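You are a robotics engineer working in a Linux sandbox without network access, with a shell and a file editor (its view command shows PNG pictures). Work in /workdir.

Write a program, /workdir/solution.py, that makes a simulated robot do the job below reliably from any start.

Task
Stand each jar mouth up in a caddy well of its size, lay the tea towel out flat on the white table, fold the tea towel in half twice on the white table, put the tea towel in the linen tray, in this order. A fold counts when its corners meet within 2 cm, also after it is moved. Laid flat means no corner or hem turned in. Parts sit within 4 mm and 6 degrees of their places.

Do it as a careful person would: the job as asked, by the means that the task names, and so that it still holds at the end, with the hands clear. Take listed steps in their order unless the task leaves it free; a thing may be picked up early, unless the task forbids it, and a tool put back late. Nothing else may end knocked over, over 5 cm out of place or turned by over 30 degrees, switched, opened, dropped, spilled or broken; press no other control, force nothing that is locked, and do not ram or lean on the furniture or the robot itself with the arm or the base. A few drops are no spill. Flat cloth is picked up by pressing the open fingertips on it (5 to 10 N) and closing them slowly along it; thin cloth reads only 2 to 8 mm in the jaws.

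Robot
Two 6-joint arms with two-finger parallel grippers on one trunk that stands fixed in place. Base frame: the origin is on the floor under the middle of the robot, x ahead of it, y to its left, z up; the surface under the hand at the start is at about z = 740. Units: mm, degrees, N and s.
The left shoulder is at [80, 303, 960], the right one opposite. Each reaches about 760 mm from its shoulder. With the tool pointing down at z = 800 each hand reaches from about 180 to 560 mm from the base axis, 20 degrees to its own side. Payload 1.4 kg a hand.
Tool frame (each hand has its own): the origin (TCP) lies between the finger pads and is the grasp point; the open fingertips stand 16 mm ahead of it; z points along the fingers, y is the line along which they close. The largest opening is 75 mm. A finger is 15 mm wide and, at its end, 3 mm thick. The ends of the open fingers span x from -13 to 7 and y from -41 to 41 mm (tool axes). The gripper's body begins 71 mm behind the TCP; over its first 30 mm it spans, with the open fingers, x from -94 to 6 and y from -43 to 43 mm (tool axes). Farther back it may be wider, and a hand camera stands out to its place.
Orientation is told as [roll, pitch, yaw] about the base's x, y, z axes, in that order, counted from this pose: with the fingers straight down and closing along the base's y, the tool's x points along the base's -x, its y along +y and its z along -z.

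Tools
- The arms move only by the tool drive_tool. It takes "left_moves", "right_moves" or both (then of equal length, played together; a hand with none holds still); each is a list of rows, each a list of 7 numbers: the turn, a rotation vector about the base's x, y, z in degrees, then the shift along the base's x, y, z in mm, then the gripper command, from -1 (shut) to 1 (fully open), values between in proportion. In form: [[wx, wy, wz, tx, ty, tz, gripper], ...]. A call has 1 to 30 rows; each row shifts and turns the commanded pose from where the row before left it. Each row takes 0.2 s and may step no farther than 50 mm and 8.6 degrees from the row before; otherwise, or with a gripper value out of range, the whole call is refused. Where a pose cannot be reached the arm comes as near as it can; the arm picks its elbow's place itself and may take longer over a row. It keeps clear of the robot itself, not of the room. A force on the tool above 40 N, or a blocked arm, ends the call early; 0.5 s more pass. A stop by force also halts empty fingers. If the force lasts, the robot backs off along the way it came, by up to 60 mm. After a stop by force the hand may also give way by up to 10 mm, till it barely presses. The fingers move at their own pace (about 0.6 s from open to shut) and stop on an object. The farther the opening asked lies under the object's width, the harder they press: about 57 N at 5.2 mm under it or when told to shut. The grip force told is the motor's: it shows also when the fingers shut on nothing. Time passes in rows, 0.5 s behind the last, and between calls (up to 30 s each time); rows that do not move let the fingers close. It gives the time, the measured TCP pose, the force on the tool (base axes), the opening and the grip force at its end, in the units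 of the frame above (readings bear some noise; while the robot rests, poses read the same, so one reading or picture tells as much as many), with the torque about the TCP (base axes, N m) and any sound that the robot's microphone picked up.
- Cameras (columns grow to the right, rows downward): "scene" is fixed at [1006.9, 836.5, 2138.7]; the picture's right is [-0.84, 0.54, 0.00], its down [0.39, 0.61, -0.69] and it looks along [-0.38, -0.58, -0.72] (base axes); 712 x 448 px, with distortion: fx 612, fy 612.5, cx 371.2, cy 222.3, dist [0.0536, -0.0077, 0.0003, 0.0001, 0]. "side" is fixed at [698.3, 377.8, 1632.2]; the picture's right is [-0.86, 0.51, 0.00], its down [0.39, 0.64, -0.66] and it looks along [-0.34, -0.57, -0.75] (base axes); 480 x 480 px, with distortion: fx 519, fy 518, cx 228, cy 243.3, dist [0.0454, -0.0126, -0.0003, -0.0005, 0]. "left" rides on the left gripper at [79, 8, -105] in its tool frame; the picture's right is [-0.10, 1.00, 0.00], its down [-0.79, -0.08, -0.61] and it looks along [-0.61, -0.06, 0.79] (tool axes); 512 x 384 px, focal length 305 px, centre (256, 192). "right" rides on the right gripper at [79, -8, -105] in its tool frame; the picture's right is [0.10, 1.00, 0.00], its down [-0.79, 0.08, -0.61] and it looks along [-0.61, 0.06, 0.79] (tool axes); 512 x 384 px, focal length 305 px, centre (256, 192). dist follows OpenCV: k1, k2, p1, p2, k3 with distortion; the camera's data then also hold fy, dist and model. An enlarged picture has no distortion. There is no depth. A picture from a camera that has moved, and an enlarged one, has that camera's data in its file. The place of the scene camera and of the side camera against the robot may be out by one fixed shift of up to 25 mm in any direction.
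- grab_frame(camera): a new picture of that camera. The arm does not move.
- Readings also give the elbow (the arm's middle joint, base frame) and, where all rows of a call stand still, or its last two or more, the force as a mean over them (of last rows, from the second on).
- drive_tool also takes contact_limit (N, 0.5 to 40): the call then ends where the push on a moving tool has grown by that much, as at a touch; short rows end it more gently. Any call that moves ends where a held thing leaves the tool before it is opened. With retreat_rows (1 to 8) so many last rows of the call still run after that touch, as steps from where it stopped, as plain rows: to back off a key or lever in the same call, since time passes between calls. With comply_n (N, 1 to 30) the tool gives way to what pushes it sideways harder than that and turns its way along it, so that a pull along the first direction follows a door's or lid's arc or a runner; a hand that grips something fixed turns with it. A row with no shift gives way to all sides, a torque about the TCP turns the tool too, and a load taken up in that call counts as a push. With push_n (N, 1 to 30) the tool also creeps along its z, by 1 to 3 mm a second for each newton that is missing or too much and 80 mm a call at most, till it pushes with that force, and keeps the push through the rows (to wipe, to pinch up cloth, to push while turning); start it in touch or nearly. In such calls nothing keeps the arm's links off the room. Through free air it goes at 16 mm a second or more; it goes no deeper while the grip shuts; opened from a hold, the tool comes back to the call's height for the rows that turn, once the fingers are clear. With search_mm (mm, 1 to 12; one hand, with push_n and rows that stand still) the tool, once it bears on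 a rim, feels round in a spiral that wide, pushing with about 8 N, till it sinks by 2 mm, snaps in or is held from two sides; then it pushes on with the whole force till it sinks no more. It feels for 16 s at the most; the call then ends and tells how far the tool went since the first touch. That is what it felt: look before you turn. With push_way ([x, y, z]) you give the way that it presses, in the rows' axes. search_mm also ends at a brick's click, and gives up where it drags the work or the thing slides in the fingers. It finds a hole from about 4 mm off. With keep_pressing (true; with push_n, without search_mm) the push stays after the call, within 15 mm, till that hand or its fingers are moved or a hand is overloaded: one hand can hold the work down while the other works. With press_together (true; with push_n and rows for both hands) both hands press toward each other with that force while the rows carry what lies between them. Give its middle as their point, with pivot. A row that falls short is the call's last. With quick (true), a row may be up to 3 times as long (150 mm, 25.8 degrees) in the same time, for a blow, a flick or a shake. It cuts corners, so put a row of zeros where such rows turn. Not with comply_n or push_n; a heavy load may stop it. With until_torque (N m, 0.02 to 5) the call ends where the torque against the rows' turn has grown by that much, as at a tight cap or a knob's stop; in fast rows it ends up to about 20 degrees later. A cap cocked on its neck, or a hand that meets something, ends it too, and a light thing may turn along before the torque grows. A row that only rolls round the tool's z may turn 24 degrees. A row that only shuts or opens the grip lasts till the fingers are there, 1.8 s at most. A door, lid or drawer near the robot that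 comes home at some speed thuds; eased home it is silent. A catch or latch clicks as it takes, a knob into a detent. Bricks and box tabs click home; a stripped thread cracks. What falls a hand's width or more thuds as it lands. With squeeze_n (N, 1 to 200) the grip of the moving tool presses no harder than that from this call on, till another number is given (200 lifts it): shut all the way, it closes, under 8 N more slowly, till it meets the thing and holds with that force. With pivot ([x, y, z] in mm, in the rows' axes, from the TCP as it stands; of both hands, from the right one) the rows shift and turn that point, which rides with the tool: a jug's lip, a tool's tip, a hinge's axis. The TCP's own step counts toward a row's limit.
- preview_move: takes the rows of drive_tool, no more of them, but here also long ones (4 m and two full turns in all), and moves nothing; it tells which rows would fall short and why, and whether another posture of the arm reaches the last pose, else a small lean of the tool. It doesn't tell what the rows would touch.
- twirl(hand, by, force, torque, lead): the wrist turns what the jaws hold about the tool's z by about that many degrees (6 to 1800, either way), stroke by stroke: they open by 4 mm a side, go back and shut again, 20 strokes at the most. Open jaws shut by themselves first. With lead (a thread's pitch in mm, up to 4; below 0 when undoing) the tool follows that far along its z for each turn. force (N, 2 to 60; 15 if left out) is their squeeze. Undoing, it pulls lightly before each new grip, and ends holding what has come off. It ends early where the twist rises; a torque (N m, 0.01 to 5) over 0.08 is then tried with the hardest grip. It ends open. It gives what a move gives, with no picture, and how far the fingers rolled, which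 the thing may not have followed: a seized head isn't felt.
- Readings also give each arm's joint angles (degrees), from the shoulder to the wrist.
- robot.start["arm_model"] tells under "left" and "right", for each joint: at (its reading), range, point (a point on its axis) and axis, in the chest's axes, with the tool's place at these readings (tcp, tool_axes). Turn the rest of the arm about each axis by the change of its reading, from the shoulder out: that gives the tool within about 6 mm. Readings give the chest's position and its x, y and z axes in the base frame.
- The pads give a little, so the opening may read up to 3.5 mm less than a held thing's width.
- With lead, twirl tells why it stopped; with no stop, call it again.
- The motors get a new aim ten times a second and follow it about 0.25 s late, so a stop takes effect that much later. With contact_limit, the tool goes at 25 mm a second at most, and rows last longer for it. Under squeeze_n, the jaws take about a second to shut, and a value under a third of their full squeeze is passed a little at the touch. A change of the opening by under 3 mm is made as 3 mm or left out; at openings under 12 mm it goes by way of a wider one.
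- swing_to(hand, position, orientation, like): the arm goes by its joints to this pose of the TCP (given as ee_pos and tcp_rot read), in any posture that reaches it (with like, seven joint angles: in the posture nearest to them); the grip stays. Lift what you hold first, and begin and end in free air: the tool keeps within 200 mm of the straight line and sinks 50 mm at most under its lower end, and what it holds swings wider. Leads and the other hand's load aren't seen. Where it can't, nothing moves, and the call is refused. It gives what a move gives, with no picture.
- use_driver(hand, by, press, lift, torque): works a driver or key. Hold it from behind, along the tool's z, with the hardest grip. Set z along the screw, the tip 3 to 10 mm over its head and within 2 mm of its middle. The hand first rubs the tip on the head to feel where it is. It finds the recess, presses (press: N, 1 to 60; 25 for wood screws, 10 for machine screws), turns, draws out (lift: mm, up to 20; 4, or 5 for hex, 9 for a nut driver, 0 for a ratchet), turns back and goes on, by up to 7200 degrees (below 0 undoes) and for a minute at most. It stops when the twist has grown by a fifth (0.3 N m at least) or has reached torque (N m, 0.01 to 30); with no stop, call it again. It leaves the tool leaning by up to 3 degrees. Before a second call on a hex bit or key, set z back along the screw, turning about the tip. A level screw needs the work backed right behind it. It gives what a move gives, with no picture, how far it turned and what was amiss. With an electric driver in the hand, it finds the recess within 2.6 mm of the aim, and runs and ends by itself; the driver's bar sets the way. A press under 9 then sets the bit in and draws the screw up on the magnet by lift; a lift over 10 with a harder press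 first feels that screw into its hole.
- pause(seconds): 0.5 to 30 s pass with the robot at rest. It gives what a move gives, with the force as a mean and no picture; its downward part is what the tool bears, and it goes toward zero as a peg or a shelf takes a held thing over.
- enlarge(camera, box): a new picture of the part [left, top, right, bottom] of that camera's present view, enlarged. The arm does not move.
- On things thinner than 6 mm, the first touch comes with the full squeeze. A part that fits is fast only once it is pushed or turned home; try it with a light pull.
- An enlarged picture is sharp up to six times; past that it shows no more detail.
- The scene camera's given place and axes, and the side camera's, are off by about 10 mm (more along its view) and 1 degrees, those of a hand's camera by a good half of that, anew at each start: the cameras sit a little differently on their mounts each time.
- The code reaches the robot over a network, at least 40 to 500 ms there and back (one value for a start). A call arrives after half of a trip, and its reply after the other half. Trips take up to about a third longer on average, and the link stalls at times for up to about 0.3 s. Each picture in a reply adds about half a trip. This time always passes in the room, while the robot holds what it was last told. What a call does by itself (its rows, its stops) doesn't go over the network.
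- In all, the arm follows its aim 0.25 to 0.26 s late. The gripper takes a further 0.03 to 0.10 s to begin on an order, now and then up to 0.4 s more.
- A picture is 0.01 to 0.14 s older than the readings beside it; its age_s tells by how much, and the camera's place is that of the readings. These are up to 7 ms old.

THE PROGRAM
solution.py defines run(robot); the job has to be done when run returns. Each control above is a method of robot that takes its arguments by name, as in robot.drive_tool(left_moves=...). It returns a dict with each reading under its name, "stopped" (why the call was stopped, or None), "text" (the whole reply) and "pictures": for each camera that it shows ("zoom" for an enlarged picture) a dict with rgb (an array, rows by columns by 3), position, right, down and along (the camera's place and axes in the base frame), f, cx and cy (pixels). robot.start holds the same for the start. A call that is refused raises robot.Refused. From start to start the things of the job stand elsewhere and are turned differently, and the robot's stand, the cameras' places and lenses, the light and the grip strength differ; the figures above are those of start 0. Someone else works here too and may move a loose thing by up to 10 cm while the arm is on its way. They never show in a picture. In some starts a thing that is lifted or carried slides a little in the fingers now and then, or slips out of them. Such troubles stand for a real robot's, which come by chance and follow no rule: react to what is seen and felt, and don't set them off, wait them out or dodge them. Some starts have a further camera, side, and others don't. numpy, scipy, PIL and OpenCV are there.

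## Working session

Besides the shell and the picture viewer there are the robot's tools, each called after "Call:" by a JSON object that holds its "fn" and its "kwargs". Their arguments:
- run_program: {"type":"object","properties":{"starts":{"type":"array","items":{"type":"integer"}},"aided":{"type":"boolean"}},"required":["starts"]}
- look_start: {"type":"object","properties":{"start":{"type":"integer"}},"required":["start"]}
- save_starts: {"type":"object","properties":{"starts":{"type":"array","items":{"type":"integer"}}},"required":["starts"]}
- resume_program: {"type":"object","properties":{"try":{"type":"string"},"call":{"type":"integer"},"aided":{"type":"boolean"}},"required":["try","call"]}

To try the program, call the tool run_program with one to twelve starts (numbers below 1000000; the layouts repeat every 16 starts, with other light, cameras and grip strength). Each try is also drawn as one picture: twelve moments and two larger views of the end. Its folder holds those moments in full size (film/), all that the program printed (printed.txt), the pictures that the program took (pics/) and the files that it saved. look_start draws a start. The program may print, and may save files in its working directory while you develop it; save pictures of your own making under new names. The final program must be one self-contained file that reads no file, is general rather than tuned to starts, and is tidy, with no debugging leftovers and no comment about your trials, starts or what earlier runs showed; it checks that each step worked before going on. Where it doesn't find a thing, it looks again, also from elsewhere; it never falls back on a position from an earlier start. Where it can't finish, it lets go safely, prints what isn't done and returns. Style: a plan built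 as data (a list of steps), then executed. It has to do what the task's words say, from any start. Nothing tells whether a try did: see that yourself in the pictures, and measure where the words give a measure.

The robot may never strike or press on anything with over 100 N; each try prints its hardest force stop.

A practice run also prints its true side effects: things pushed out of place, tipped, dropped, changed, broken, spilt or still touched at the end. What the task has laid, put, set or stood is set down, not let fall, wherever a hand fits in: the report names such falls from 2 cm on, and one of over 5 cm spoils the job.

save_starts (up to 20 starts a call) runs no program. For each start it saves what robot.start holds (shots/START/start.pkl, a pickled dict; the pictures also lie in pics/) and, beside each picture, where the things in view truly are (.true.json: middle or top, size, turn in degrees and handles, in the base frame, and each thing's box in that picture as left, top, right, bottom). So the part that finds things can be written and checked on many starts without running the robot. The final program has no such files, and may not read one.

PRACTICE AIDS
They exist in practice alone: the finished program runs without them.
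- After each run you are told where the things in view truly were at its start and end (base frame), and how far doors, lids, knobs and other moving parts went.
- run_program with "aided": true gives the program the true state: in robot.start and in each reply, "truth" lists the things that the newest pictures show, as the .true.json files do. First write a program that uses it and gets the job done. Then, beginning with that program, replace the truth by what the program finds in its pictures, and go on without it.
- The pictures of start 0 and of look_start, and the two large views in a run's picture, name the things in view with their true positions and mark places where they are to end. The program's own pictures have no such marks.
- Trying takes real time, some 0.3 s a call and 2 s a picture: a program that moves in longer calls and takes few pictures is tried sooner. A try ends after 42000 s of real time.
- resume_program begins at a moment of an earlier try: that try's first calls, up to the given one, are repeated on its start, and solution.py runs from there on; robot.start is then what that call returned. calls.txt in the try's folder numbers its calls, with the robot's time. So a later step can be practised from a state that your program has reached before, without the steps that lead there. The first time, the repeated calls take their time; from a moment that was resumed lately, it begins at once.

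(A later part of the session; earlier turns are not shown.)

```bash
cd /workdir; cat src/20_rig.py; cat dev/x_full.py dev/tw.py; cat dev/t34.py
```

```text
# ------------------------------------------------------------------------------------------ motion

ROW_SHIFT, ROW_TURN, ROWS_PER_CALL = 48.0, 8.3 * DEG, 30


def row_lengths(arm, joints):
    """The length of each step of a joint path, in rows at full speed."""
    position, tool = arm.forward(joints)
    turn = norm(to_rotvec(tool[1:] @ np.swapaxes(tool[:-1], 1, 2)))
    swing = abs(np.diff(joints, axis=0)).max(axis=1) / 1.3
    return np.maximum(norm(np.diff(position, axis=0)) / ROW_SHIFT, np.maximum(turn, swing) / ROW_TURN)


def resample(values, stations, wanted):
    return np.stack([np.interp(wanted, stations, column) for column in np.transpose(values)], axis=1)


class Rig:
    """Moves the two arms along joint paths, making up for the friction of their soft joints."""

    def __init__(self, robot):
        self.robot = robot
        self.arms = [Arm(name, robot.start) for name in ("left", "right")]

    def other(self, arm):
        return self.arms[arm is self.arms[0]]

    def call(self, control, **arguments):
        try:
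            reply = getattr(self.robot, control)(**arguments)
        except self.robot.Refused as refusal:
            raise Trouble(f"{control} was refused: {refusal}") from refusal
        if "left_ee_pos" in reply:
            for arm in self.arms:
                arm.take(reply)
        return reply

    def send(self, aims, openings=None):
        """Commands, for each arm, a series of joint aims (as read), one row each, and perhaps of openings.

        Returns why the arms did not get through it, if they did not.
        """
        series = {}
        for arm, joints in aims.items():
            jaws = np.full(len(joints), arm.opening) if openings is None else openings
            series[arm] = np.column_stack([[arm.aim, *np.clip(joints, JOINT_LOW, JOINT_HIGH)], [jaws[0], *jaws]])
        while True:
            lengths = np.max([row_lengths(arm, s[:, :6]) for arm, s in series.items()], axis=0)
            if lengths.max() <= 1:
                break
            steps = np.hstack([0] + [i + np.arange(1, n + 1) / n for i, n in enumerate(lengths // 1 + 1)])
            series = {arm: resample(s, np.arange(len(s)), steps) for arm, s in series.items()}
        for first in range(0, len(lengths), ROWS_PER_CALL):
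            parts = {arm: s[first:first + ROWS_PER_CALL + 1] for arm, s in series.items()}
            reply = self.call("drive_tool", **{arm.name + "_moves": self.rows(arm, part) for arm, part in parts.items()})
            for arm, part in parts.items():
                arm.aim, arm.opening = part[-1, :6], part[-1, 6]
            fault = reply["stopped"] or next((key for key in reply if "out of reach" in key), None)
            if fault:
                for arm in self.arms:
                    self.resync(arm)
                if "left the tool" in fault:
                    raise Slip("something slipped from the fingers")
                return fault
        return None

    @staticmethod
    def rows(arm, series):
        position, tool = arm.forward(series[:, :6])
        turns = to_rotvec(tool[1:] @ np.swapaxes(tool[:-1], 1, 2)) / DEG
        grips = np.clip(2 * series[1:, 6] / FULL_OPENING - 1, -1, 1)
        return np.column_stack([turns, np.diff(position, axis=0), grips]).tolist()

    def follow(self, paths, speed=1.0, press=0.0, rest=1):
        """Runs equally long joint paths together; `press` is a downward force at their end."""
        paths = {arm: np.vstack([arm.joints, path]) for arm, path in paths.items()}
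        lengths = np.max([row_lengths(arm, path) for arm, path in paths.items()], axis=0)
        stations = np.concatenate([[0], np.cumsum(lengths + 1e-6)])
        pace = np.concatenate([[0.6], np.ones(int(stations[-1] / (0.92 * speed))), [0.55, 0.2]])
        wanted = stations[-1] * np.cumsum(pace) / pace.sum()
        aims, steady = {}, {}
        for arm, path in paths.items():
            joints = resample(path, stations, wanted)
            senses = self.senses(path[0], joints, arm.sense)
            aim = arm.to_read(joints, senses) + senses * arm.dead_band(joints)
            torque = arm.jacobian(joints[-1], arm.forward(joints[-1])[0])[2] * -press / 1000
            aims[arm] = np.vstack([aim] + [aim[-1] + torque / STIFFNESS] * rest)
            arm.sense = senses[-1]
            steady[arm] = (joints[-1] - joints[max(len(joints) - 6, 0)]) * arm.sense > 3 * DEG
        fault = self.send(aims)
        if fault and any(norm(arm.tip - arm.tip_at(path[-1])) > 35 for arm, path in paths.items()):
            raise Trouble(f"a move fell short: {fault}")
        if not (press or fault):
            for arm, moved in steady.items():
                ratio = (arm.aim - arm.read) * arm.sense / arm.dead_band(arm.read)
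                arm.friction[moved] *= np.clip(ratio[moved], 0.6, 1.6) ** 0.2

    @staticmethod
    def senses(start, joints, sense):
        """The direction in which each joint is travelling at each point of a path."""
        farthest, senses = start, []
        for q in joints:
            sense = np.where(abs(q - farthest) > 0.08 * DEG, np.sign(q - farthest), sense)
            farthest = np.where((q - farthest) * sense > 0, q, farthest)
            senses.append(sense)
        return np.array(senses)

    def settle(self, goals, within=1.0, point=FINGERTIP, tries=4):
        """Nudges sticking joints till a point on each tool is that near to where it should be."""
        for _ in range(tries):
            aims = {}
            for arm, goal in goals.items():
                (position, tool), (wanted, axes) = arm.pose, arm.forward(goal)
                error = goal - arm.joints
                near = norm(position + tool @ point - wanted - axes @ point) < within
                if near and abs(error).max() < within * 0.8 * DEG:
                    continue
                moving = abs(error) > 0.07 * DEG
                sense = np.where(moving, np.sign(error), arm.sense)
                reversal = (sense - arm.sense) * (0.85 * arm.dead_band(goal) + GEAR_PLAY)
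                aims[arm] = [arm.aim + moving * error + reversal] * 2
                arm.sense = sense
            if not aims:
                return
            self.send(aims)

    def set_jaws(self, openings):
        for arm, opening in openings.items():
            arm.opening = opening
        self.send({arm: [arm.aim] * 2 for arm in openings})

    def resync(self, arm):
        """Makes the command known again after a call that has shifted it by itself."""
        position, tool = arm.forward(arm.read)
        angles = Rotation.from_matrix(tool @ attitude(0, 0).T).as_euler("xyz", degrees=True)
        arm.aim, arm.sense = arm.read.copy(), np.zeros(6)
        self.call("swing_to", hand=arm.name, position=position.tolist(), orientation=angles.tolist(),
                  like=arm.angles)

    def wait(self, seconds):
        self.call("pause", seconds=seconds)


LENIENT,MAX_HAULS=True,9
class Enough(Exception): pass
def corner_gaps(c):
    d=norm(c[:,None]-c); return [int(d[i,j]) for i,j in ((0,1),(3,2),(0,3),(1,2),(0,2),(1,3))]
def instrument(robot,st):
    aided=bool(robot.truth)
    if aided: trace_jars(robot,st); film_hauls(robot,st)
    def seen(tw,*a,**k):
        c=towel_truth(st,robot) if aided else None; tw.tag='t%03d'%robot.n; draw_towel(st,tw,tw.tag+'.png',c); q=tw.corners; st.last_towel=tw
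        r=(tw.tag,'area %.2f seen %.2f rag %.0f'%(tw.area/TOWEL_AREA,tw.share_seen,tw.raggedness),'sides',side_lengths(q).round())
        if aided: r+=('true',corner_gaps(c),(c[:,2]-740).round(),'err',norm(q[:,None,:2]-c[:,:2]).min(0).round(),robot.known['tea towel'].get('lies_open'))
        save(st,tw.tag); return r
    trace('see_towel',seen)
    trace('run',lambda r,*a:...,Haul)
    moved=Towel.has_moved; alarm=[False]
    def has_moved(tw,view):
        cloth,bare=cloth_and_bare(tw.room,tw.grid,view); r=moved(tw,view)
        n=int((bare&cv2.erode(tw.mask,disc(11))).sum()),int((cloth&(1-cv2.dilate(tw.mask,disc(14)))&cv2.dilate(tw.mask,disc(40))).sum())
        if r or n[0]>20: say('has_moved',r,n)
        if r: r=alarm[0]=not alarm[0]
        return r
    Towel.has_moved=has_moved
    old=TowelWork.haul; count=[0]
    def haul(self,choices):
        count[0]+=1
        if count[0]>MAX_HAULS: raise Enough()
        return old(self,choices)
    TowelWork.haul=haul
    trace('best_haul',lambda h,*a:h and (show_haul(h),[k for k,v in globals().items() if v is h.kind]))
def experiment(robot):
    plain=make_plan
    def traced_plan(st):
        instrument(robot,st); plan=plain(st)
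        for k,step in enumerate(plan):
            def action(f=step.action,step=step,k=k):
                say('STEP',step.aim)
                try: f()
                except Trouble as e: say('STEP FAILED',e); raise
                except Enough: raise
                except Exception: print(traceback.format_exc()); raise
                save(st,'step%d'%k)
            step.action=action
        return plan
    globals()['make_plan']=traced_plan
    if LENIENT:
        FLAT.least,FLAT.raggedness=(290,365),16
        HALVED.least,HALVED.most,HALVED.raggedness=(150,275),(225,340),30
        QUARTERED.least,QUARTERED.most,QUARTERED.raggedness=(110,140),(200,240),40
    try: real_run(robot)
    except Enough: say('ENOUGH')
def towel_truth(st,robot):
    t=robot.known['tea towel']; f=truth_map(st,robot)
    return np.array([f(c) for c in t['own_corners']])
def draw_towel(st,tw,name,true=None,haul=None):
    g=Grid(tw.middle,280,1.25); im=np.dstack([g.merge(tw.views,CLOTH_Z,lambda c:c[...,k]) for k in (2,1,0)])
    im=np.ascontiguousarray(np.clip(im*1.1,0,255).astype(np.uint8)); P=lambda p:tuple(g.to_cells(p).round().astype(int).tolist())
    for p in tw.outline: cv2.circle(im,P(p),0,(0,255,255),1)
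    for a,b,al in [(h.start,h.end,h.alignment) for h in tw.hems()]:
        cv2.line(im,P(a),P(b),(0,200,0) if al>.4 else (0,0,255),1); cv2.putText(im,'%.0f %.2f'%(norm(b-a),al),P((a+b)/2-left_of(unit(b-a))*25-[40,0,0]),0,.45,(0,0,0),1)
    if true is not None:
        for k,c in enumerate(true): cv2.circle(im,P(c),3,(255,0,255),-1); cv2.putText(im,'%d:%.0f'%(k,c[2]-740),P(c),0,.45,(255,0,255),1)
    if haul:
        for p in haul.pulls: u=p.arm.pose[1][:,1]*haul.kind.opening/2; s=p.track[0]+haul.kind.lead*heading(p.outward[0]); cv2.line(im,P(s-u),P(s+u),(0,100,255),3); cv2.line(im,P(p.track[0]),P(p.track[-1]),(0,100,255),1)
    cv2.imwrite(name,im)
def show_haul(h):
    return 'c%.1f gap%.0f '%(h.cost,min(h.mutual_gap,999))+' '.join('%s %s>%s'%(p.arm.name[0],p.track[0,:2].astype(int),p.track[-1,:2].astype(int)) for p in h.pulls)
def trace_see(robot,st):
    def seen(tw,*a,**k):
        c=towel_truth(st,robot); tw.tag='t%03d'%robot.n; draw_towel(st,tw,tw.tag+'.png',c); q=tw.corners; st.last_towel=tw
        return tw.tag,'area %.2f seen %.2f'%(tw.area/TOWEL_AREA,tw.share_seen),'sides',norm(np.roll(q,-1,0)-q).round(),'true',norm(np.roll(c,-1,0)-c).round(),(c[:,2]-740).round(),'err',norm(q[:,None,:2]-c[:,:2]).min(0).round(),robot.known['tea towel'].get('lies_open')
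    trace('see_towel',seen)
def restore(robot,path):
    import types
    m=types.ModuleType('sol'); sys.modules['sol']=m; m.__dict__.update({k:v for k,v in globals().items() if isinstance(v,type)})
    st,known=pickle.load(open(path,'rb')); st.rig.robot=robot; robot.known={**known,**robot.known}; return st
def film_hauls(robot,st,name='hauls.png'):
    """hand pictures after pinch, carry, release of each haul; also saves the state"""
    rows=[]
    def shots(h): return [cv2.resize(st.look(st.cameras[a.name]).rgb[0:280,86:426,::-1],(262,216)) if a in h.paths else np.zeros((216,262,3),np.uint8) for a in st.arms]
    def out():
        cv2.imwrite(name,np.vstack([np.hstack(r+[0*r[0]]*(6-len(r))) for r in rows]))
    def pinched(r,h):
        rows.append(shots(h)); out(); draw_towel(st,st.last_towel,st.last_towel.tag+'h.png',towel_truth(st,robot),h); return show_haul(h),[(p.arm.width,p.arm.grip_force,(p.arm.tip-p.track[0]).round()) for p in h.pulls]
    def carried(r,h):
        rows[-1]+=shots(h); out(); return [(p.arm.width,(p.arm.tip-p.track[-1]).round()) for p in h.pulls],towel_truth(st,robot).round().astype(int).tolist()
    def released(r,h):
        rows[-1]+=shots(h); out(); return towel_truth(st,robot).round().astype(int).tolist(),robot.known['tea towel'].get('lies_open')
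    trace('pinch',pinched,Haul); trace('carry',carried,Haul); trace('release',released,Haul)
    trace('follow',lambda r,rig,paths,*a,**k:[(a.name[0],(a.tip-a.tip_at(p[-1])).round(1),float(a.force[2])) for a,p in paths.items()] if k.get('press') else ...,Rig)
    trace('send',lambda r,rig,aims,op=None:... if op is None else [(a.name[0],a.width,a.grip_force) for a in aims],Rig)
    trace('advance',lambda r,h,a,b,*s,**k:(round(h.span(b)),round(norm(st.arms[0].tip-st.arms[1].tip)),[x.width for x in st.arms]) if len(h.paths)>1 and a==b else ...,Haul)
def slow_film(robot,st,h,name,cam='scene'):
    """runs a haul point by point with a picture from a fixed camera at each"""
    pts=np.vstack([p.track for p in h.pulls]+[st.last_towel.outline]); ims=[]
    def shot():
        v=st.look(st.cameras[cam],surroundings(pts,25)); a=list(h.paths)[0]; w=st.look(st.cameras[a.name])
        im=np.zeros((640,400,3),np.uint8); k=min(400/v.rgb.shape[1],340/v.rgb.shape[0]); x=cv2.resize(v.rgb,None,fx=k,fy=k,interpolation=cv2.INTER_AREA); im[:x.shape[0],:x.shape[1]]=x[:340,:400]; im[340:]=cv2.resize(w.rgb,(400,300))
        ims.append(im[...,::-1]); r=ims+[0*im]*(-len(ims)%4); cv2.imwrite(name,np.vstack([np.hstack(r[i:i+4]) for i in range(0,len(r),4)])); say('   ',a.tip.round(),towel_truth(st,robot).round().astype(int).tolist())
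    h.approach(); h.pinch(); n=len(h.pulls[0].track); last=SUBSTEPS+1
    for k in ([2,3,4,5,6,7] if n==7 else [2,3,5,8,9,11]):
        h.advance(last+1,k*SUBSTEPS); last=k*SUBSTEPS; shot()
    h.rig.set_jaws(dict.fromkeys(h.paths,h.kind.opening)); shot(); h.release(); shot()
"""offline feasibility of the whole towel sequence per layout"""
from t14 import *
def poly_towel(st,P):
    t=Towel.__new__(Towel); t.grid=g=Grid(st.room.table.middle,560,2); t.outline=evenly_spaced(at_height(P,740.)); t.mask=cv2.fillPoly(np.zeros(g.points.shape[:2],np.uint8),[np.rint(g.to_cells(t.outline)).astype(np.int32)],1)
    t.points=at_height(g.points[t.mask>0],740.); t.middle=t.points.mean(0); return t
def frame(h):
    e=at_height(np.mean([p.track[-1] for p in h.pulls],0),740.); w=unit(at_height(sum(p.sweep for p in h.pulls),0.)); return e,w,left_of(w)
def rect(st,h,a,d):
    e,w,l=frame(h); e=e+13*w; return poly_towel(st,[e-l*a/2,e+l*a/2,e+l*a/2-w*d,e-l*a/2-w*d])
def show(n,h,t):
    if not h: print('  ',n,'NONE %.0fs'%(time.time()-t)); return
    e,w,l=frame(h); ang=[]
    for p in h.pulls:
        T=p.arm.forward(h.paths[p.arm][SUBSTEPS])[1]; ang.append('%s:l%.0f t%.0f'%(p.arm.name[0],np.arccos(-T[2,2])/DEG,wrap(bearing(T[:,1])-p.outward[0],np.pi)/DEG))
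    print('  ',n,'c%.0f g%.0f'%(h.cost,min(h.mutual_gap,999)),e[:2].astype(int),'w%.0f turn%.0f'%(bearing(w)/DEG,(h.pulls[0].outward[-1]-h.pulls[0].outward[0])/DEG),*ang,'%.0fs'%(time.time()-t)); return h
if __name__=='__main__':
  for s in map(int,sys.argv[1:]):
    st=fake_station(s); st.room.jars=[Jar(kind_for(w),well_foot(st.room.caddy,w),w) for w in range(4)]; print(s,st.room.tray.place[:2],round(st.room.tray.place[2]/DEG))
    c=at_height([t for t in truth.things(s) if t['name']=='tea towel'][0]['own_corners'],740.); l=left_of(unit(c[3]-c[1])); m=(c[1]+c[3])/2
    tw=poly_towel(st,[c[1],m-70*l,c[3],m+70*l]); t=time.time(); h=show('tips',best_haul(st,tip_spreads(st,tw,c[[1,3]],TIP_PINCH)),t)
    if not h:
        t=time.time(); h=show('fetch',best_haul(st,tip_spreads(st,tw,c[[1]],TIP_PINCH)) or best_haul(st,tip_spreads(st,tw,c[[3]],TIP_PINCH)),t); e,w,l=frame(h); P=np.array([e+30*w,e-170*w+70*l,e-370*w,e-170*w-70*l]); tw=poly_towel(st,P); t=time.time(); h=show('tips',best_haul(st,tip_spreads(st,tw,P[[0,2]],TIP_PINCH)),t)
        if not h: continue
    e,w,l=frame(h); P=np.array([e+l*y-w*x for x,y in((0,-245),(0,245),(240,55),(198,0),(240,-55))]); tw=poly_towel(st,P)
    t=time.time(); h=show('hem',best_haul(st,hem_spreads(st,tw,P[1],P[2],CORNER_PINCH)) or best_haul(st,hem_spreads(st,tw,P[4],P[0],CORNER_PINCH)),t)
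    if not h: continue
    tw=rect(st,h,310,388); t=time.time(); h=show('fold1',best_haul(st,folds(st,tw,True)),t)
    if not h: continue
    tw=rect(st,h,310,190); t=time.time(); h=show('fold2',best_haul(st,folds(st,tw,False)),t)
    if not h: continue
    tw=rect(st,h,190,150); t=time.time(); h=show('tray',best_haul(st,stowings(st,tw,frame(h)[1])),t)
```

```bash
cd /workdir; cat src/45_room.py src/50_station.py; cat runs/024_start4/out.txt | head -40
```

```text
# ---------------------------------------------------------------------------------------- the room

SAFE_RADIUS, SAFE_HEIGHT = 490.0, TABLE_Z + 105


class Room:
    """What is known to stand around the robot."""

    def __init__(self):
        self.table = self.tray = self.caddy = self.jars = None
        self.towel = np.zeros((0, 2))

    @property
    def free_wells(self):
        return [well for well in range(len(WELL_PLACES)) if all(jar.well != well for jar in self.jars)]

    def move_caddy(self, place):
        self.caddy.place[:] = place
        for jar in self.jars:
            if jar.well is not None:
                jar.foot = well_foot(self.caddy, jar.well)

    def from_towel(self, points):
        """Level distance from points to the towel, as it was last seen."""
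        return KDTree(self.towel).query(points[..., :2])[0]

    def open_table(self, points):
        """How far the bare table reaches round points on it."""
        return np.min([self.free_space(points), self.tray.outside(points), -self.table.outside(points)], axis=0)

    def before_wall(self, points):
        """How far points lie short of the wall, which runs along the table's far edge."""
        away = self.table.axes[:, 1] * np.sign(self.table.axes[:, 1] @ self.table.middle)
        return TABLE_HALF[1] - (points - self.table.middle) @ away

    def free_space(self, points, ignore=()):
        """Distance from points to the nearest thing, the table's top aside."""
        height = points[..., 2]
        beside = abs(points[..., :2] - TRUNK_MIDDLE) - TRUNK_HALF
        gaps = [outside_prism(outside_prism(beside[..., 0], beside[..., 1]),
                              np.maximum(height - TRUNK_TOP, TRUNK_BOTTOM - height)),
                norm(points[..., :2] - MAST_PLACE) - MAST_RADIUS - 30]
        if self.table:
            gaps.append(self.before_wall(points))
        if self.caddy and self.caddy not in ignore:
            gaps.append(outside_prism(self.caddy.outside(points), height - CADDY_TOP))
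        if self.tray:
            gaps.append(outside_prism(abs(self.tray.outside(points) + 2) - 2, height - TRAY_TOP))
        if self.jars is None:
            gaps.append(height - SAFE_HEIGHT)
        for jar in self.jars or ():
            if jar not in ignore:
                gaps.append(jar.distance(points))
        return np.min(gaps, axis=0)

    def clearance(self, arm, joints, opening=FULL_OPENING, ignore=(), lift=0.0):
        """Distance from an arm to the nearest thing.

        The fingertips may touch the table, and count as higher by `lift` against all else.
        """
        centres, radii = arm.balls(joints, opening)
        over_table = centres[..., 2] - TABLE_Z + np.where(radii < 6, 25, 0)
        gaps = np.minimum(self.free_space(centres + np.outer(radii < 9, lift * UP), ignore), over_table)
        if not self.table:
            gaps = np.minimum(gaps, SAFE_RADIUS - norm((centres - arm.base)[..., :2]))
        return np.minimum((gaps - radii).min(axis=-1), arm.own_gap(centres, radii))


def gap_between(arm, joints, other, other_joints, openings=(FULL_OPENING, FULL_OPENING)):
    """Distance between the two arms, as they are or, if that is less, as the robot reads them."""
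    return np.minimum(*(ball_gap(*arm.balls(joints - share * arm.offset, openings[0]),
                                 *other.balls(other_joints - share * other.offset, openings[1])) for share in (0, 1)))


def ball_gap(mine, my_radii, theirs, their_radii):
    squares = ((mine ** 2).sum(-1)[..., :, None] + (theirs ** 2).sum(-1)[..., None, :]
               - 2 * mine @ np.swapaxes(theirs, -1, -2))
    return (np.sqrt(np.maximum(squares, 0)) - my_radii[:, None] - their_radii).min(axis=(-1, -2))


# -------------------------------------------------------------------------- getting about, looking

FOLDED = np.array([0, -35, 115, 75, 0, 0]) * DEG


class Station:
    """The robot at its table: safe travel, pictures and the calibration."""

    def __init__(self, robot):
        self.rig, self.random = Rig(robot), np.random.default_rng(0)
        self.arms = self.rig.arms
        hands = {arm.name: arm for arm in self.arms}
        self.cameras = {name: Camera(name, picture, hands.get(name))
                        for name, picture in robot.start["pictures"].items()}
        self.forget()

    def forget(self):
        """Drops all that has been learnt of the room and the cameras."""
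        self.room = Room()
        self.fixed = [camera for camera in self.cameras.values() if not camera.arm]
        self.calibration = Calibration(self.arms, self.cameras.values())

    def clearance(self, arm, joints, opening=FULL_OPENING, ignore=()):
        """Distance from an arm to the room and to the other arm as it stands."""
        other = self.rig.other(arm)
        return np.minimum(self.room.clearance(arm, joints, opening, ignore),
                          gap_between(arm, joints, other, other.joints, (opening, other.width)) - 5)

    def route(self, arm, goal, ignore=()):
        """A joint path to the goal that keeps clear, by way of raised postures if need be."""
        start, opening = arm.joints, max(arm.opening, arm.width)
        ends = self.clearance(arm, np.array([start, goal]), opening, ignore)

        def detours(q):
            position, tool = arm.forward(q)
            poses = [position + 50 * UP, position + 110 * UP, position - 70 * tool[:, 2] + 40 * UP]
            postures = [q] + [arm.inverse(p, tool) for p in poses]
            postures += [q + np.array([swivel * arm.side, -lift, 0, 0, 0, 0]) * DEG
                         for swivel, lift in ((0, 15), (0, 30), (10, 3), (25, 0), (25, 20), (-25, 10))]
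            postures += [np.append(q[0] + swivel * arm.side * DEG, FOLDED[1:]) for swivel in (0, 35)]
            return [p for p in postures if p is q or arm.slack(p) > 0]

        def length(vias):
            return abs(np.diff([start, *vias, goal], axis=0)).max(axis=1).sum()

        narrow = None
        for vias in sorted(itertools.product(detours(start), detours(goal)), key=length):
            legs = zip((start, *vias), (*vias, goal))
            path = np.vstack([np.linspace(a, b, int(abs(b - a).max() / (2.5 * DEG)) + 2) for a, b in legs])
            way = np.concatenate([[0], np.cumsum(norm(np.diff(arm.forward(path)[0], axis=0)))])
            needed = np.minimum(22, np.minimum(ends[0] + 0.1 * way, ends[1] + 0.1 * (way[-1] - way)) - 3)
            gaps = self.clearance(arm, path, opening, ignore)
            if (gaps > needed).all():
                return path
            if narrow is None and (gaps > np.minimum(needed - 3, 10)).all():
                narrow = path
        if narrow is None:
            raise Trouble(f"the {arm.name} arm has no clear way")
        return narrow

    def travel(self, arm, goal, ignore=(), speed=1.0, rest=1):
        if abs(goal - arm.joints).max() > 1.5 * DEG:
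            self.rig.follow({arm: self.route(arm, goal, ignore)}, speed, rest=rest)

    def visit(self, arm, postures):
        """Travels to the first of some postures to which there is a clear way; returns its number."""
        for number, posture in enumerate(postures[:6]):
            try:
                path = self.route(arm, posture)
            except Trouble:
                continue
            if abs(posture - arm.joints).max() > 1.5 * DEG:
                self.rig.follow({arm: path}, rest=2)
            return number
        raise Trouble(f"the {arm.name} arm has no clear way")

    def park(self, *arms, showing=np.zeros((0, 3))):
        """Folds arms away, each where it hides least of some points from the fixed cameras."""
        for arm in arms or self.arms:
            postures = FOLDED + np.outer([55, 90, 125, 20], [arm.side * DEG, 0, 0, 0, 0, 0])
            centres, radii = arm.balls(postures, arm.width)
            cost = 0.03 * abs(postures - arm.joints).max(axis=1) + [0, 0.03, 0.06, 0.06]
            for camera in self.fixed if len(showing) else ():
                eye = camera.pose()[0]
                beside = norm(np.cross(centres[:, :, None] - eye, unit(showing - eye)))
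                cost += (beside < radii[:, None] + 15).any(axis=1).mean(axis=1)
            self.visit(arm, postures[np.argsort(cost + 9 * (self.clearance(arm, postures) < 25))])

    def let_go(self, *arms):
        """Opens hands and lifts those that are low off whatever is under them."""
        for arm in arms or self.arms:
            if arm.opening < FULL_OPENING:
                self.rig.set_jaws({arm: min(max(arm.width + 18, 45), FULL_OPENING)})
            position, tool = arm.pose
            path = arm.inverse(np.linspace(position, at_height(position, SAFE_HEIGHT + 45), 12), tool)
            path = path[np.minimum.accumulate(arm.slack(path)) > min(arm.slack(arm.joints), 0) - 2 * DEG]
            if position[2] < SAFE_HEIGHT + 35:
                self.rig.follow({arm: path}, speed=0.4)
            arm.opening = FULL_OPENING

    def look(self, camera, around=None):
        """A new view; with points `around`, enlarged to what holds them, or None if they are out of sight."""
        if around is not None:
            pixels = camera.pixels(around, camera.pose())
            low, high = (np.clip(edge, 0, camera.size).astype(int) for edge in (pixels.min(0), pixels.max(0)))
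            if (high - low).min() < 12:
                return None
            if (camera.size / (high - low)).min() > 1.3:
                reply = self.rig.call("enlarge", camera=camera.name, box=[*low.tolist(), *high.tolist()])
                return View(camera, reply["pictures"]["zoom"], self.arms)
        return View(camera, self.rig.call("grab_frame", camera=camera.name)["pictures"][camera.name], self.arms)

    def watch(self, around):
        """Views of some points from the fixed cameras."""
        return [view for view in (self.look(camera, around) for camera in self.fixed) if view]

    def viewpoints(self, arm, points, weights=1.0, margin=15):
        """Clear postures that show much of some points, and how steeply they show each (0: not at all)."""
        camera = self.cameras[arm.name]
        joints = self.random.uniform([-1.1, -0.9, 0.7, 0, -0.6, -1.75], [1.1, 1.2, 2.6, 1.45, 0.6, 1.75], (12000, 6))
        joints[:, 0] += bearing(points.mean(axis=0) - arm.base)
        joints = joints[arm.slack(joints) > 0]
        eyes, axes = arm.camera(joints)
        seen = camera.clear_of_fingers(points, (eyes, axes), margin)
        best = np.argsort(-(seen * weights).sum(axis=1), kind="stable")[:500]
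        best = best[self.clearance(arm, joints[best]) > 28]
        sight = unit(eyes[best, None] - points)
        steepness = seen[best] * sight[..., 2]
        for z in (TRUNK_BOTTOM, TRUNK_TOP):
            crossing = points + sight * (z - points[:, 2:]) / np.maximum(sight[..., 2:], 1e-3)
            steepness *= (abs(crossing[..., :2] - TRUNK_MIDDLE) > TRUNK_HALF).any(axis=-1) | (eyes[best, 2:] < z)
        return joints[best], steepness

    def overlook(self, arms, points, enlarged=False):
        """Views, one for each arm listed, that together show as much of some points as can be."""
        views, times_seen = [], np.zeros(len(points))
        for arm in arms:
            weights = 1 / (1 + 3 * times_seen) ** 2
            joints, steepness = self.viewpoints(arm, points, weights)
            if not steepness.any():
                continue
            gain = np.sqrt(steepness) @ weights * (1 - 0.03 * abs(joints - arm.joints).max(axis=1))
            order = np.argsort(-gain)
            times_seen += steepness[order[self.visit(arm, joints[order])]]
            views.append(self.look(self.cameras[arm.name], surroundings(points, 30) if enlarged else None))
        return [view for view in views if view]


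def surroundings(points, margin, rise=0.0):
    """The corners of boxes around points, for choosing what to enlarge."""
    steps = np.array(list(itertools.product((-margin, margin), (-margin, margin), (0, rise))))
    return (np.reshape(points, (-1, 1, 3)) + steps).reshape(-1, 3)


[0 0s r0 c1] start [[350, -119, 8], [367, -125, 2], [359, 192, 1], [354, 194, 13]] [19, 13, 313, 317, 311, 319] 0.5 758.0 [(45.8, 0.1), (45.8, 0.1)]
[0 0s r1 c1] fold2 cost 1.4 999
[4 691s r54 c1] pressed [(array([451.,  36., 741.]), array([-2., -0., 17.]))]
[5 697s r124 c1] closed [array([3., 1., 2.])] [[356, -91, 7], [372, -98, 2], [361, 172, 1], [356, 173, 14]] [18, 13, 264, 270, 263, 271] 0.44 769.0 [(45.8, 0.0), (4.0, 54.6)]
[7 701s r182 c2] top [[410, 170, 12], [433, 179, 10], [427, 189, 8], [434, 208, 16]] [24, 21, 45, 11, 25, 29] 0.1 959.0 [(45.8, 0.1), (3.7, 55.1)]
[9 706s r243 c2] laid [[367, -7, 1], [379, 9, 1], [372, 9, 1], [363, 7, 16]] [20, 17, 20, 7, 16, 22] 0.23 782.0 [(45.8, 0.0), (3.7, 55.2)]
[12 710s r266 c2] released [[367, -7, 1], [379, 9, 1], [371, 10, 1], [363, 7, 16]] [20, 17, 20, 8, 17, 22] 0.25 767.0 [(45.8, 0.1), (55.4, 0.1)]
[14 710s r269 c2] SAVED quarter after call 14
[14 710s r269 c2] tray cost 1.0 999
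[19 720s r337 c3] pressed [(array([ 456., -155.,  740.]), array([-0., -1., 13.]))]
[20 728s r452 c3] closed [array([ -0., -12.,   0.])] [[367, -10, 1], [379, 6, 1], [372, 6, 1], [364, 3, 16]] [19, 17, 20, 7, 16, 21] 0.24 776.0 [(45.8, 0.1), (7.5, 11.9)]
[22 731s r494 c3] top [[364, -160, 1], [376, -146, 1], [369, -145, 1], [362, -148, 17]] [19, 18, 20, 7, 16, 22] 0.23 803.0 [(45.8, 0.1), (6.6, 7.6)]
[24 734s r537 c3] laid [[352, -319, 5], [368, -305, 6], [364, -305, 7], [359, -308, 22]] [21, 16, 21, 4, 18, 18] 0.24 779.0 [(45.8, 0.0), (6.6, 7.7)]
[27 739s r562 c3] released [[352, -319, 5], [368, -305, 6], [364, -305, 7], [359, -308, 22]] [21, 16, 21, 4, 18, 18] 0.26 767.0 [(45.8, 0.0), (54.1, 0.1)]
[29 739s r565 c3] END maxrss 102
```

```bash
cd /workdir; cat src/00_head.py; grep -n "def \|^class \|^[A-Z_, ]* = " src/10_arm.py src/30_view.py src/40_find.py src/55_survey.py; cat dev/harness.py | head -60
```

```text
"""Stands the jars in their caddy, then spreads the tea towel, folds it twice and puts it in the tray.

Lengths are in mm and angles in radians, unless a name says degrees. A pose is a pair of a
position and a rotation matrix, in the robot's base frame.
"""
import itertools
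from collections.abc import Callable
from contextlib import suppress
from dataclasses import dataclass
from functools import cache, cached_property, partial

import cv2
import numpy as np
from scipy.linalg import block_diag
from scipy.ndimage import gaussian_filter1d, median_filter
from scipy.spatial import KDTree
from scipy.spatial.transform import Rotation

cv2.setNumThreads(1)

TABLE_Z = 740.0
UP = np.array([0.0, 0.0, 1.0])
DEG = np.pi / 180


class Trouble(Exception):
    """A step did not work out; the message says how."""


class Slip(Trouble):
    """What a hand held has left its fingers."""


# ---------------------------------------------------------------------------------------- geometry

def norm(v):
    return np.linalg.norm(v, axis=-1)


def unit(v):
    v = np.asarray(v, float)
    return v / np.maximum(norm(v), 1e-9)[..., None]


def at_height(point, z):
    """The point or points with the same x and y, at height z."""
    xy = np.asarray(point, float)[..., :2]
    return np.concatenate([xy, np.broadcast_to(z, xy.shape[:-1])[..., None]], axis=-1)


def heading(angle):
    return np.stack([np.cos(angle), np.sin(angle), np.zeros_like(angle, dtype=float)], axis=-1)


def bearing(v):
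    return np.arctan2(v[..., 1], v[..., 0])


def wrap(angle, period=2 * np.pi):
    return (angle + period / 2) % period - period / 2


def turn_about(axis, angle):
    """Rotation matrices about the x (0), y (1) or z (2) axis."""
    angle = np.asarray(angle, float)
    i, j = (axis + 1) % 3, (axis + 2) % 3
    out = np.zeros(angle.shape + (3, 3))
    out[..., axis, axis] = 1
    out[..., i, i] = out[..., j, j] = np.cos(angle)
    out[..., j, i] = np.sin(angle)
    out[..., i, j] = -out[..., j, i]
    return out


def from_rotvec(v):
    return Rotation.from_rotvec(v).as_matrix()


def to_rotvec(matrix):
    return Rotation.from_matrix(matrix).as_rotvec()


def left_of(way):
    return np.cross(UP, way)


def tilted(tilt):
    """The rotation that leans an upright axis along a level vector, by as much as that is long."""
    return from_rotvec(left_of(tilt))


def tilt_of(axis):
    return unit(at_height(axis, 0.0)) * np.arccos(np.clip(axis[..., 2:], -1, 1))


def attitude(yaw, lean):
    """Tool axes with the fingers leaning from straight down toward the heading `yaw`."""
    return turn_about(2, yaw) @ turn_about(1, np.pi - np.asarray(lean))


def outside_prism(beside, above):
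    """Distance from an upright prism, given the distances beside and above it."""
    return np.hypot(np.maximum(beside, 0), np.maximum(above, 0)) + np.minimum(np.maximum(beside, above), 0)


src/10_arm.py:3:SHOULDER_OUT, UPPER_ARM, FOREARM, WRIST_LINK = 20.0, 264.0, 252.25, 74.0
src/10_arm.py:4:FOREARM_BEND = 13.76 * DEG
src/10_arm.py:5:WRIST_TO_TCP = np.array([44.0, 0.0, 166.4])
src/10_arm.py:6:JOINT_LOW = np.array([-146, -86, 24, -87, -87, -117]) * DEG
src/10_arm.py:7:JOINT_HIGH = np.array([146, 116, 172, 87, 87, 117]) * DEG
src/10_arm.py:8:JOINT_RESERVE = np.array([6, 5, 7, 3, 5, 3]) * DEG
src/10_arm.py:9:LEAST_WRIST_OUT = 80.0
src/10_arm.py:10:STIFFNESS = np.array([80.0, 80.0, 80.0, 10.0, 10.0, 10.0])  # N m per radian of lag
src/10_arm.py:11:FRICTION_LAG = np.array([0.35, 0.75, 0.5, 0.8, 0.8, 0.85]) * DEG
src/10_arm.py:12:FRICTION_PER_LOAD = np.array([0, 0.05, 0.08, 0, 0, 0]) * DEG
src/10_arm.py:13:GEAR_PLAY = np.array([0.19, 0.04, 0.05, 0.08, 0.06, 0.05]) * DEG
src/10_arm.py:14:SAG_PER_LOAD = np.array([0, 0.05, 0.05, 0.45, 0.45, 0]) * DEG
src/10_arm.py:15:FULL_OPENING = 75.0
src/10_arm.py:16:FINGERTIP = np.array([0.0, 0.0, 16.0])
src/10_arm.py:17:CAMERA_MOUNT = {
src/10_arm.py:23:FINGER_BALLS = np.array([
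src/10_arm.py:26:HAND_BALLS = np.array([
src/10_arm.py:30:LIMB_RADII = np.array([46, 46, 46, 46, 46, 46, 46, 66, 52, 50, 46])
src/10_arm.py:31:FINGER_COUNT = 2 * len(FINGER_BALLS)
src/10_arm.py:32:HAND_COUNT = FINGER_COUNT + len(HAND_BALLS)
src/10_arm.py:34:TRUNK_MIDDLE, TRUNK_HALF = np.array([57.0, 0.0]), np.array([123.0, 463.0])
src/10_arm.py:35:TRUNK_BOTTOM, TRUNK_TOP = 838.0, 892.0
src/10_arm.py:36:MAST_PLACE, MAST_RADIUS = np.array([-40.0, 0.0]), 35.0
src/10_arm.py:39:class Arm:
src/10_arm.py:46:    def __init__(self, name, reading):
src/10_arm.py:58:    def take(self, reading):
src/10_arm.py:68:    def joints(self):
src/10_arm.py:72:    def pose(self):
src/10_arm.py:76:    def tip(self):
src/10_arm.py:79:    def tip_at(self, q):
src/10_arm.py:83:    def to_true(self, read, sense):
src/10_arm.py:86:    def to_read(self, joints, sense):
src/10_arm.py:89:    def dead_band(self, joints):
src/10_arm.py:93:    def chain(self, q):
src/10_arm.py:99:        def link(length, pitch):
src/10_arm.py:112:    def forward(self, q):
src/10_arm.py:115:    def inverse(self, position, tool):
src/10_arm.py:132:    def reach_tip(self, tip, tool):
src/10_arm.py:136:    def shift_tip(self, q, shift):
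src/10_arm.py:143:    def slack(self, q):
src/10_arm.py:151:    def jacobian(self, q, point):
src/10_arm.py:156:    def gravity_load(self, q):
src/10_arm.py:168:    def camera_in_tool(self):
src/10_arm.py:172:    def camera(self, q):
src/10_arm.py:177:    def balls(self, q, opening):
src/10_arm.py:191:    def own_gap(self, centres, radii):
src/30_view.py:3:def picture_pose(picture):
src/30_view.py:8:def sample(image, pixels, outside=np.nan):
src/30_view.py:16:def blur(image, sigma):
src/30_view.py:20:def disc(radius):
src/30_view.py:25:class Camera:
src/30_view.py:28:    def __init__(self, name, picture, arm=None):
src/30_view.py:35:    def pose(self, read=None, sense=None):
src/30_view.py:42:    def pixels(self, points, pose):
src/30_view.py:48:    def clear_of_fingers(self, points, pose, margin=15):
src/30_view.py:56:class View:
src/30_view.py:59:    def __init__(self, camera, picture, arms):
src/30_view.py:78:    def refresh(self):
src/30_view.py:83:    def depth(self, points):
src/30_view.py:86:    def scale(self, point):
src/30_view.py:90:    def project(self, points):
src/30_view.py:94:    def shows(self, point):
src/30_view.py:97:    def rays(self, pixels):
src/30_view.py:100:    def on_plane(self, pixels, z):
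src/30_view.py:104:    def unhidden(self):
src/30_view.py:125:    def find_edges(self, image, points, normals, reach):
src/40_find.py:3:def find_round_holes(view):
src/40_find.py:32:def find_caddy(view):
src/40_find.py:50:def align_to_wells(view, caddy, wells):
src/40_find.py:57:class Grid:
src/40_find.py:60:    def __init__(self, middle, half, cell):
src/40_find.py:65:    def map(self, view, image, z, outside=0.0):
src/40_find.py:68:    def shown(self, view, z):
src/40_find.py:72:    def merge(self, views, z, feature):
src/40_find.py:83:    def to_room(self, cells):
src/40_find.py:86:    def to_cells(self, points):
src/40_find.py:90:def best_rectangle(grid, evidence, half, allowed):
src/40_find.py:107:def edge_directions(shade):
src/40_find.py:112:def find_moved_caddy(views, caddy):
src/40_find.py:126:def find_table(views, caddy):
src/40_find.py:134:def find_tray(views, table, caddy):
src/40_find.py:136:    def dark_line(colours):
src/55_survey.py:3:def sight_caddy(station, view):
src/55_survey.py:16:def search_caddy(station):
src/55_survey.py:27:def calibrate_arm(station, arm, wanted=4):
src/55_survey.py:31:    def worth(joints):
src/55_survey.py:56:def calibrate_on_caddy(station):
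src/55_survey.py:73:def table_points(table, step=90):
src/55_survey.py:78:def calibrate_on_table(station, views):
src/55_survey.py:102:def locate_tray(station, views):
src/55_survey.py:110:def missing_kinds(room):
src/55_survey.py:115:def locate_jars(station, views, least_score=0.24):
src/55_survey.py:126:def locate_caddy(station, arms, views=()):
src/55_survey.py:136:def look_for_fallen_jar(station, kind, near):
src/55_survey.py:150:def look_for_jars(station):
src/55_survey.py:165:def survey(station):
import sys,os,time,pickle,traceback,resource
np.set_printoptions(precision=2,suppress=True,linewidth=200)
class Spy:
    def __init__(s,robot):
        s.robot=robot; s.start=robot.start; s.Refused=robot.Refused; s.t0=time.time(); s.n=0; s.time=0; s.truth=robot.start.get('truth'); s.known={t['name']:t for t in s.truth or []}
        s.f=open('log.pk','wb'); s.note('start',{},robot.start)
    def note(s,name,k,r):
        r=dict(r); r['pictures']={c:dict(p,rgb=cv2.imencode('.png',p['rgb'],[cv2.IMWRITE_PNG_COMPRESSION,1])[1]) for c,p in r.get('pictures',{}).items()}
        pickle.dump((name,k,r),s.f); s.f.flush()
    def __getattr__(s,name):
        def call(**k):
            r=getattr(s.robot,name)(**k); s.n+=1; s.time=r.get('time',s.time); s.truth=r.get('truth') or s.truth; s.last=r; s.known.update({t['name']:t for t in s.truth or []})
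            s.note(name,k,r); return r
        return call
    def thing(s,n): return [t for t in s.truth or [] if n in t['name']]
def say(*a):
    print('[%d %.0fs r%.0f c%.0f]'%(SPY.n,SPY.time,time.time()-SPY.t0,time.process_time()),*a,flush=True)
def startno(): return int(os.getcwd().split('start')[-1].split('_')[0])
def trace(name,show=lambda r,*a,**k:r,owner=None):
    f=getattr(owner,name) if owner else globals()[name]
    def g(*a,**k):
        try: r=f(*a,**k)
        except Trouble as e: say(name,'TROUBLE',e); raise
        t=show(r,*a,**k)
        if t is not ...: say(name,t)
        return r
    if owner: setattr(owner,name,g)
    else: globals()[name]=g
real_run=globals().get('run')
def run(robot):
    global SPY
    SPY=Spy(robot); sys.stdout=open('out.txt','w')
    try: experiment(SPY)
    except Exception: print(traceback.format_exc())
    say('END maxrss',resource.getrusage(resource.RUSAGE_SELF).ru_maxrss//1024)
def dump(obj,name):
    import types
    m=types.ModuleType('sol'); sys.modules['sol']=m
    for k,v in list(globals().items()):
        if isinstance(v,type) and v.__module__ in('<run_path>','__main__','sol'): v.__module__='sol'; setattr(m,k,v)
    pickle.dump(obj,open(name,'wb'))
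def save(st,name):
    r=st.rig.robot; st.rig.robot=None; t=st.__dict__.pop('last_towel',None); dump((st,SPY.known),name+'.pk'); st.rig.robot=r; st.last_towel=t; say('SAVED',name,'after call',SPY.n)
```

```bash
cd /workdir; cat dev/pick.py dev/s.sh; for s in 0 2 4 5 6 7 9 11 12 15; do echo -n "$s: "; ls runs/019_start$s | grep -E '^t[0-9]+h?\.png' | sed 's/.png//' | tr '\n' ' '; echo; done
```

```text
# pick.py COLS RUN start:tag,tag ...
import sys,os,cv2,numpy as np
sys.path.insert(0,'/workdir/dev'); from mont import mont
cols=int(sys.argv[1]); run=sys.argv[2]; ims=[]
for a in sys.argv[3:]:
    s,tags=a.split(':')
    for t in tags.split(','):
        f=f'/workdir/runs/{run}_start{s}/t{t}'; im=cv2.imread(f+'h.png' if os.path.exists(f+'h.png') else f+'.png'); cv2.putText(im,f's{s} t{t}',(4,20),0,.7,(0,0,200),2); ims.append(im)
mont(ims,cols,'/workdir/view/a.png',min(449,1560//cols))
#!/bin/bash
# s.sh RUN starts... : short towel log
r=$1; shift
for s in "$@"; do echo == $s; cat /workdir/runs/${r}_start$s/out.txt | /workdir/dev/c.sh | sed -n '/STEP lay/,$p' | grep -E "see_towel|best_haul|FAILED|run TROUBLE|has_moved True|Not done|Error|line" | sed 's/ [0-9]*s\]/]/; s/see_towel t[0-9]* //; s/seen 1.00 //; s/best_haul //; s/_PINCH//; s/ err \[[^]]*\]//; s/\[ /[/g; s/sides //; s/area //' | cut -c1-170; done
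0: t279 t279h t298 t298h t325 t325h t361 t396 t410 t410h 
2: t172 t172h t201 t201h t228 t228h t253 t267 t267h t293 t293h t325 t325h t352 t366 
4: t218 t218h t247 t247h t288 t288h t315 t315h t342 t342h t367 t367h t392 t392h t417 t417h t444 
5: t168 t168h t215 t215h t242 
6: t266 t266h t295 t295h t325 t325h t350 t350h 
7: t162 t162h t193 t193h t218 t229 t240 t251 t263 t276 t290 t301 
9: t231 t231h t261 t261h t288 t288h t315 t330 t330h t356 t356h t382 t382h t408 t408h t433 t433h t459 
11: t244 t264 t264h t312 t312h t332 t332h t360 t360h t380 t380h t411 t411h t437 t437h t456 
12: t174 t174h t205 t205h t230 t230h t255 t255h t281 t302 t317 t339 t361 t361h t389 
15: t217 t217h t246 t246h t274 t274h t299 t299h t324 t347 t347h t370 t370h t404 t404h t431 
```

```bash
cd /workdir; python3 dev/pick.py 5 019 9:231,261,288,315,356,382,408,433,459 0:298 4:218,247,288,315,342 15:217,246,274,299,324; dev/s.sh 019 9 4 15 | grep -v "^\[[0-9]*\] c[0-9]" | head -60
```

```text
== 9
[231] 0.17 rag 35 [83 186 129 298] true [156 137 96 127 55 253] [3 16 47 1] 0.23
[261] 0.57 rag 142 [311 311 311 311] true [313 176 271 225 131 341] [1 29 2 1] 0.6
[288] 0.74 rag 23 [237 322 356 304] true [304 311 296 195 437 336] [11 1 8 1] 0.77
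[315] 0.97 rag 9 [393 308 365 307] true [387 363 312 311 481 494] [1 1 1 1] 0.98
[319] has_moved True 346 0
[319] run TROUBLE the tea towel has been moved
[330] 0.97 rag 12 [389 311 365 308] true [387 363 312 311 481 494] [1 1 1 1] 0.98
[356] 0.46 rag 27 [188 324 177 307] true [65 16 310 304 299 312] [1 1 5 1] 0.5
[382] 0.27 rag 31 [211 183 137 208] true [65 43 151 88 108 122] [1 1 1 1] 0.31
[382] STEP put the tea towel in the linen tray
[408] 0.23 rag 39 [142 148 239 167] true [39 151 171 69 51 159] [1 23 25 15] 0.26
[433] 0.24 rag 36 [182 186 228 133] true [109 147 189 72 56 189] [9 7 5 5] 0.28
[459] 0.29 rag 28 [224 169 240 156] true [105 187 203 88 30 221] [25 -36 27 7] 0.31
== 4
[218] 0.21 rag 31 [131 223 163 192] true [150 209 134 131 100 283] [3 27 25 1] 0.27
[247] 0.43 rag 33 [307 270 119 259] true [269 201 283 207 96 304] [8 40 1 1] 0.49
[269] see_towel TROUBLE the left arm has no clear way
[269] STEP FAILED the left arm has no clear way
[278] has_moved True 4922 0
[278] run TROUBLE the tea towel has been moved
[288] 0.58 rag 19 [289 232 232 323] true [284 191 309 255 345 381] [12 38 3 12] 0.61
[315] 1.01 rag 15 [394 306 390 316] true [388 392 307 315 498 501] [11 1 2 13] 1.0
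[342] 0.51 rag 13 [202 312 199 313] true [19 13 313 317 311 319] [8 2 1 13] 0.5
[347] has_moved True 0 251
[367] 0.28 rag 39 [216 212 170 152] true [145 145 65 199 209 126] [8 1 1 1] 0.33
[367] STEP put the tea towel in the linen tray
[392] 0.20 rag 17 [165 145 240 118] true [135 118 80 82 63 193] [7 2 26 5] 0.27
[417] 0.19 rag 77 [151 243 151 243] true [181 180 107 82 106 244] [5 1 27 6] 0.25
[417] STEP FAILED the folds have come apart
[421] None
[421] None
[421] None
[444] 0.38 rag 31 [363 152 333 128] true [351 330 58 112 340 358] [25 4 1 1] 0.41
== 15
[217] 0.22 rag 45 [162 263 120 220] true [143 180 139 114 58 278] [4 19 52 1] 0.26
[246] 0.57 rag 41 [150 297 421 264] true [301 225 266 193 114 329] [4 40 1 1] 0.57
[274] 0.97 rag 53 [388 301 393 309] true [384 337 251 314 499 407] [11 1 1 1] 0.97
[299] 0.99 rag 13 [304 393 311 387] true [385 388 314 304 492 497] [9 1 11 1] 1.0
[324] 0.51 rag 10 [313 200 315 194] true [18 10 315 314 312 317] [7 1 1 1] 0.51
[336] run TROUBLE a move fell short: left hand out of reach approached as far as the arm can
[347] 0.49 rag 11 [296 186 325 197] true [18 10 308 309 306 312] [8 1 1 1] 0.51
[370] 0.34 rag 45 [256 206 199 182] true [196 175 72 213 214 233] [6 12 1 3] 0.37
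[370] STEP FAILED the corners of the fold do not meet
[404] 0.59 rag 189 [313 362 313 362] true [347 293 138 311 155 418] [9 9 1 13] 0.55
[431] 0.98 rag 15 [309 381 308 386] true [386 387 314 305 490 500] [1 7 1 3] 0.99
[431] None
[431] STEP FAILED the tea towel is out of reach
```

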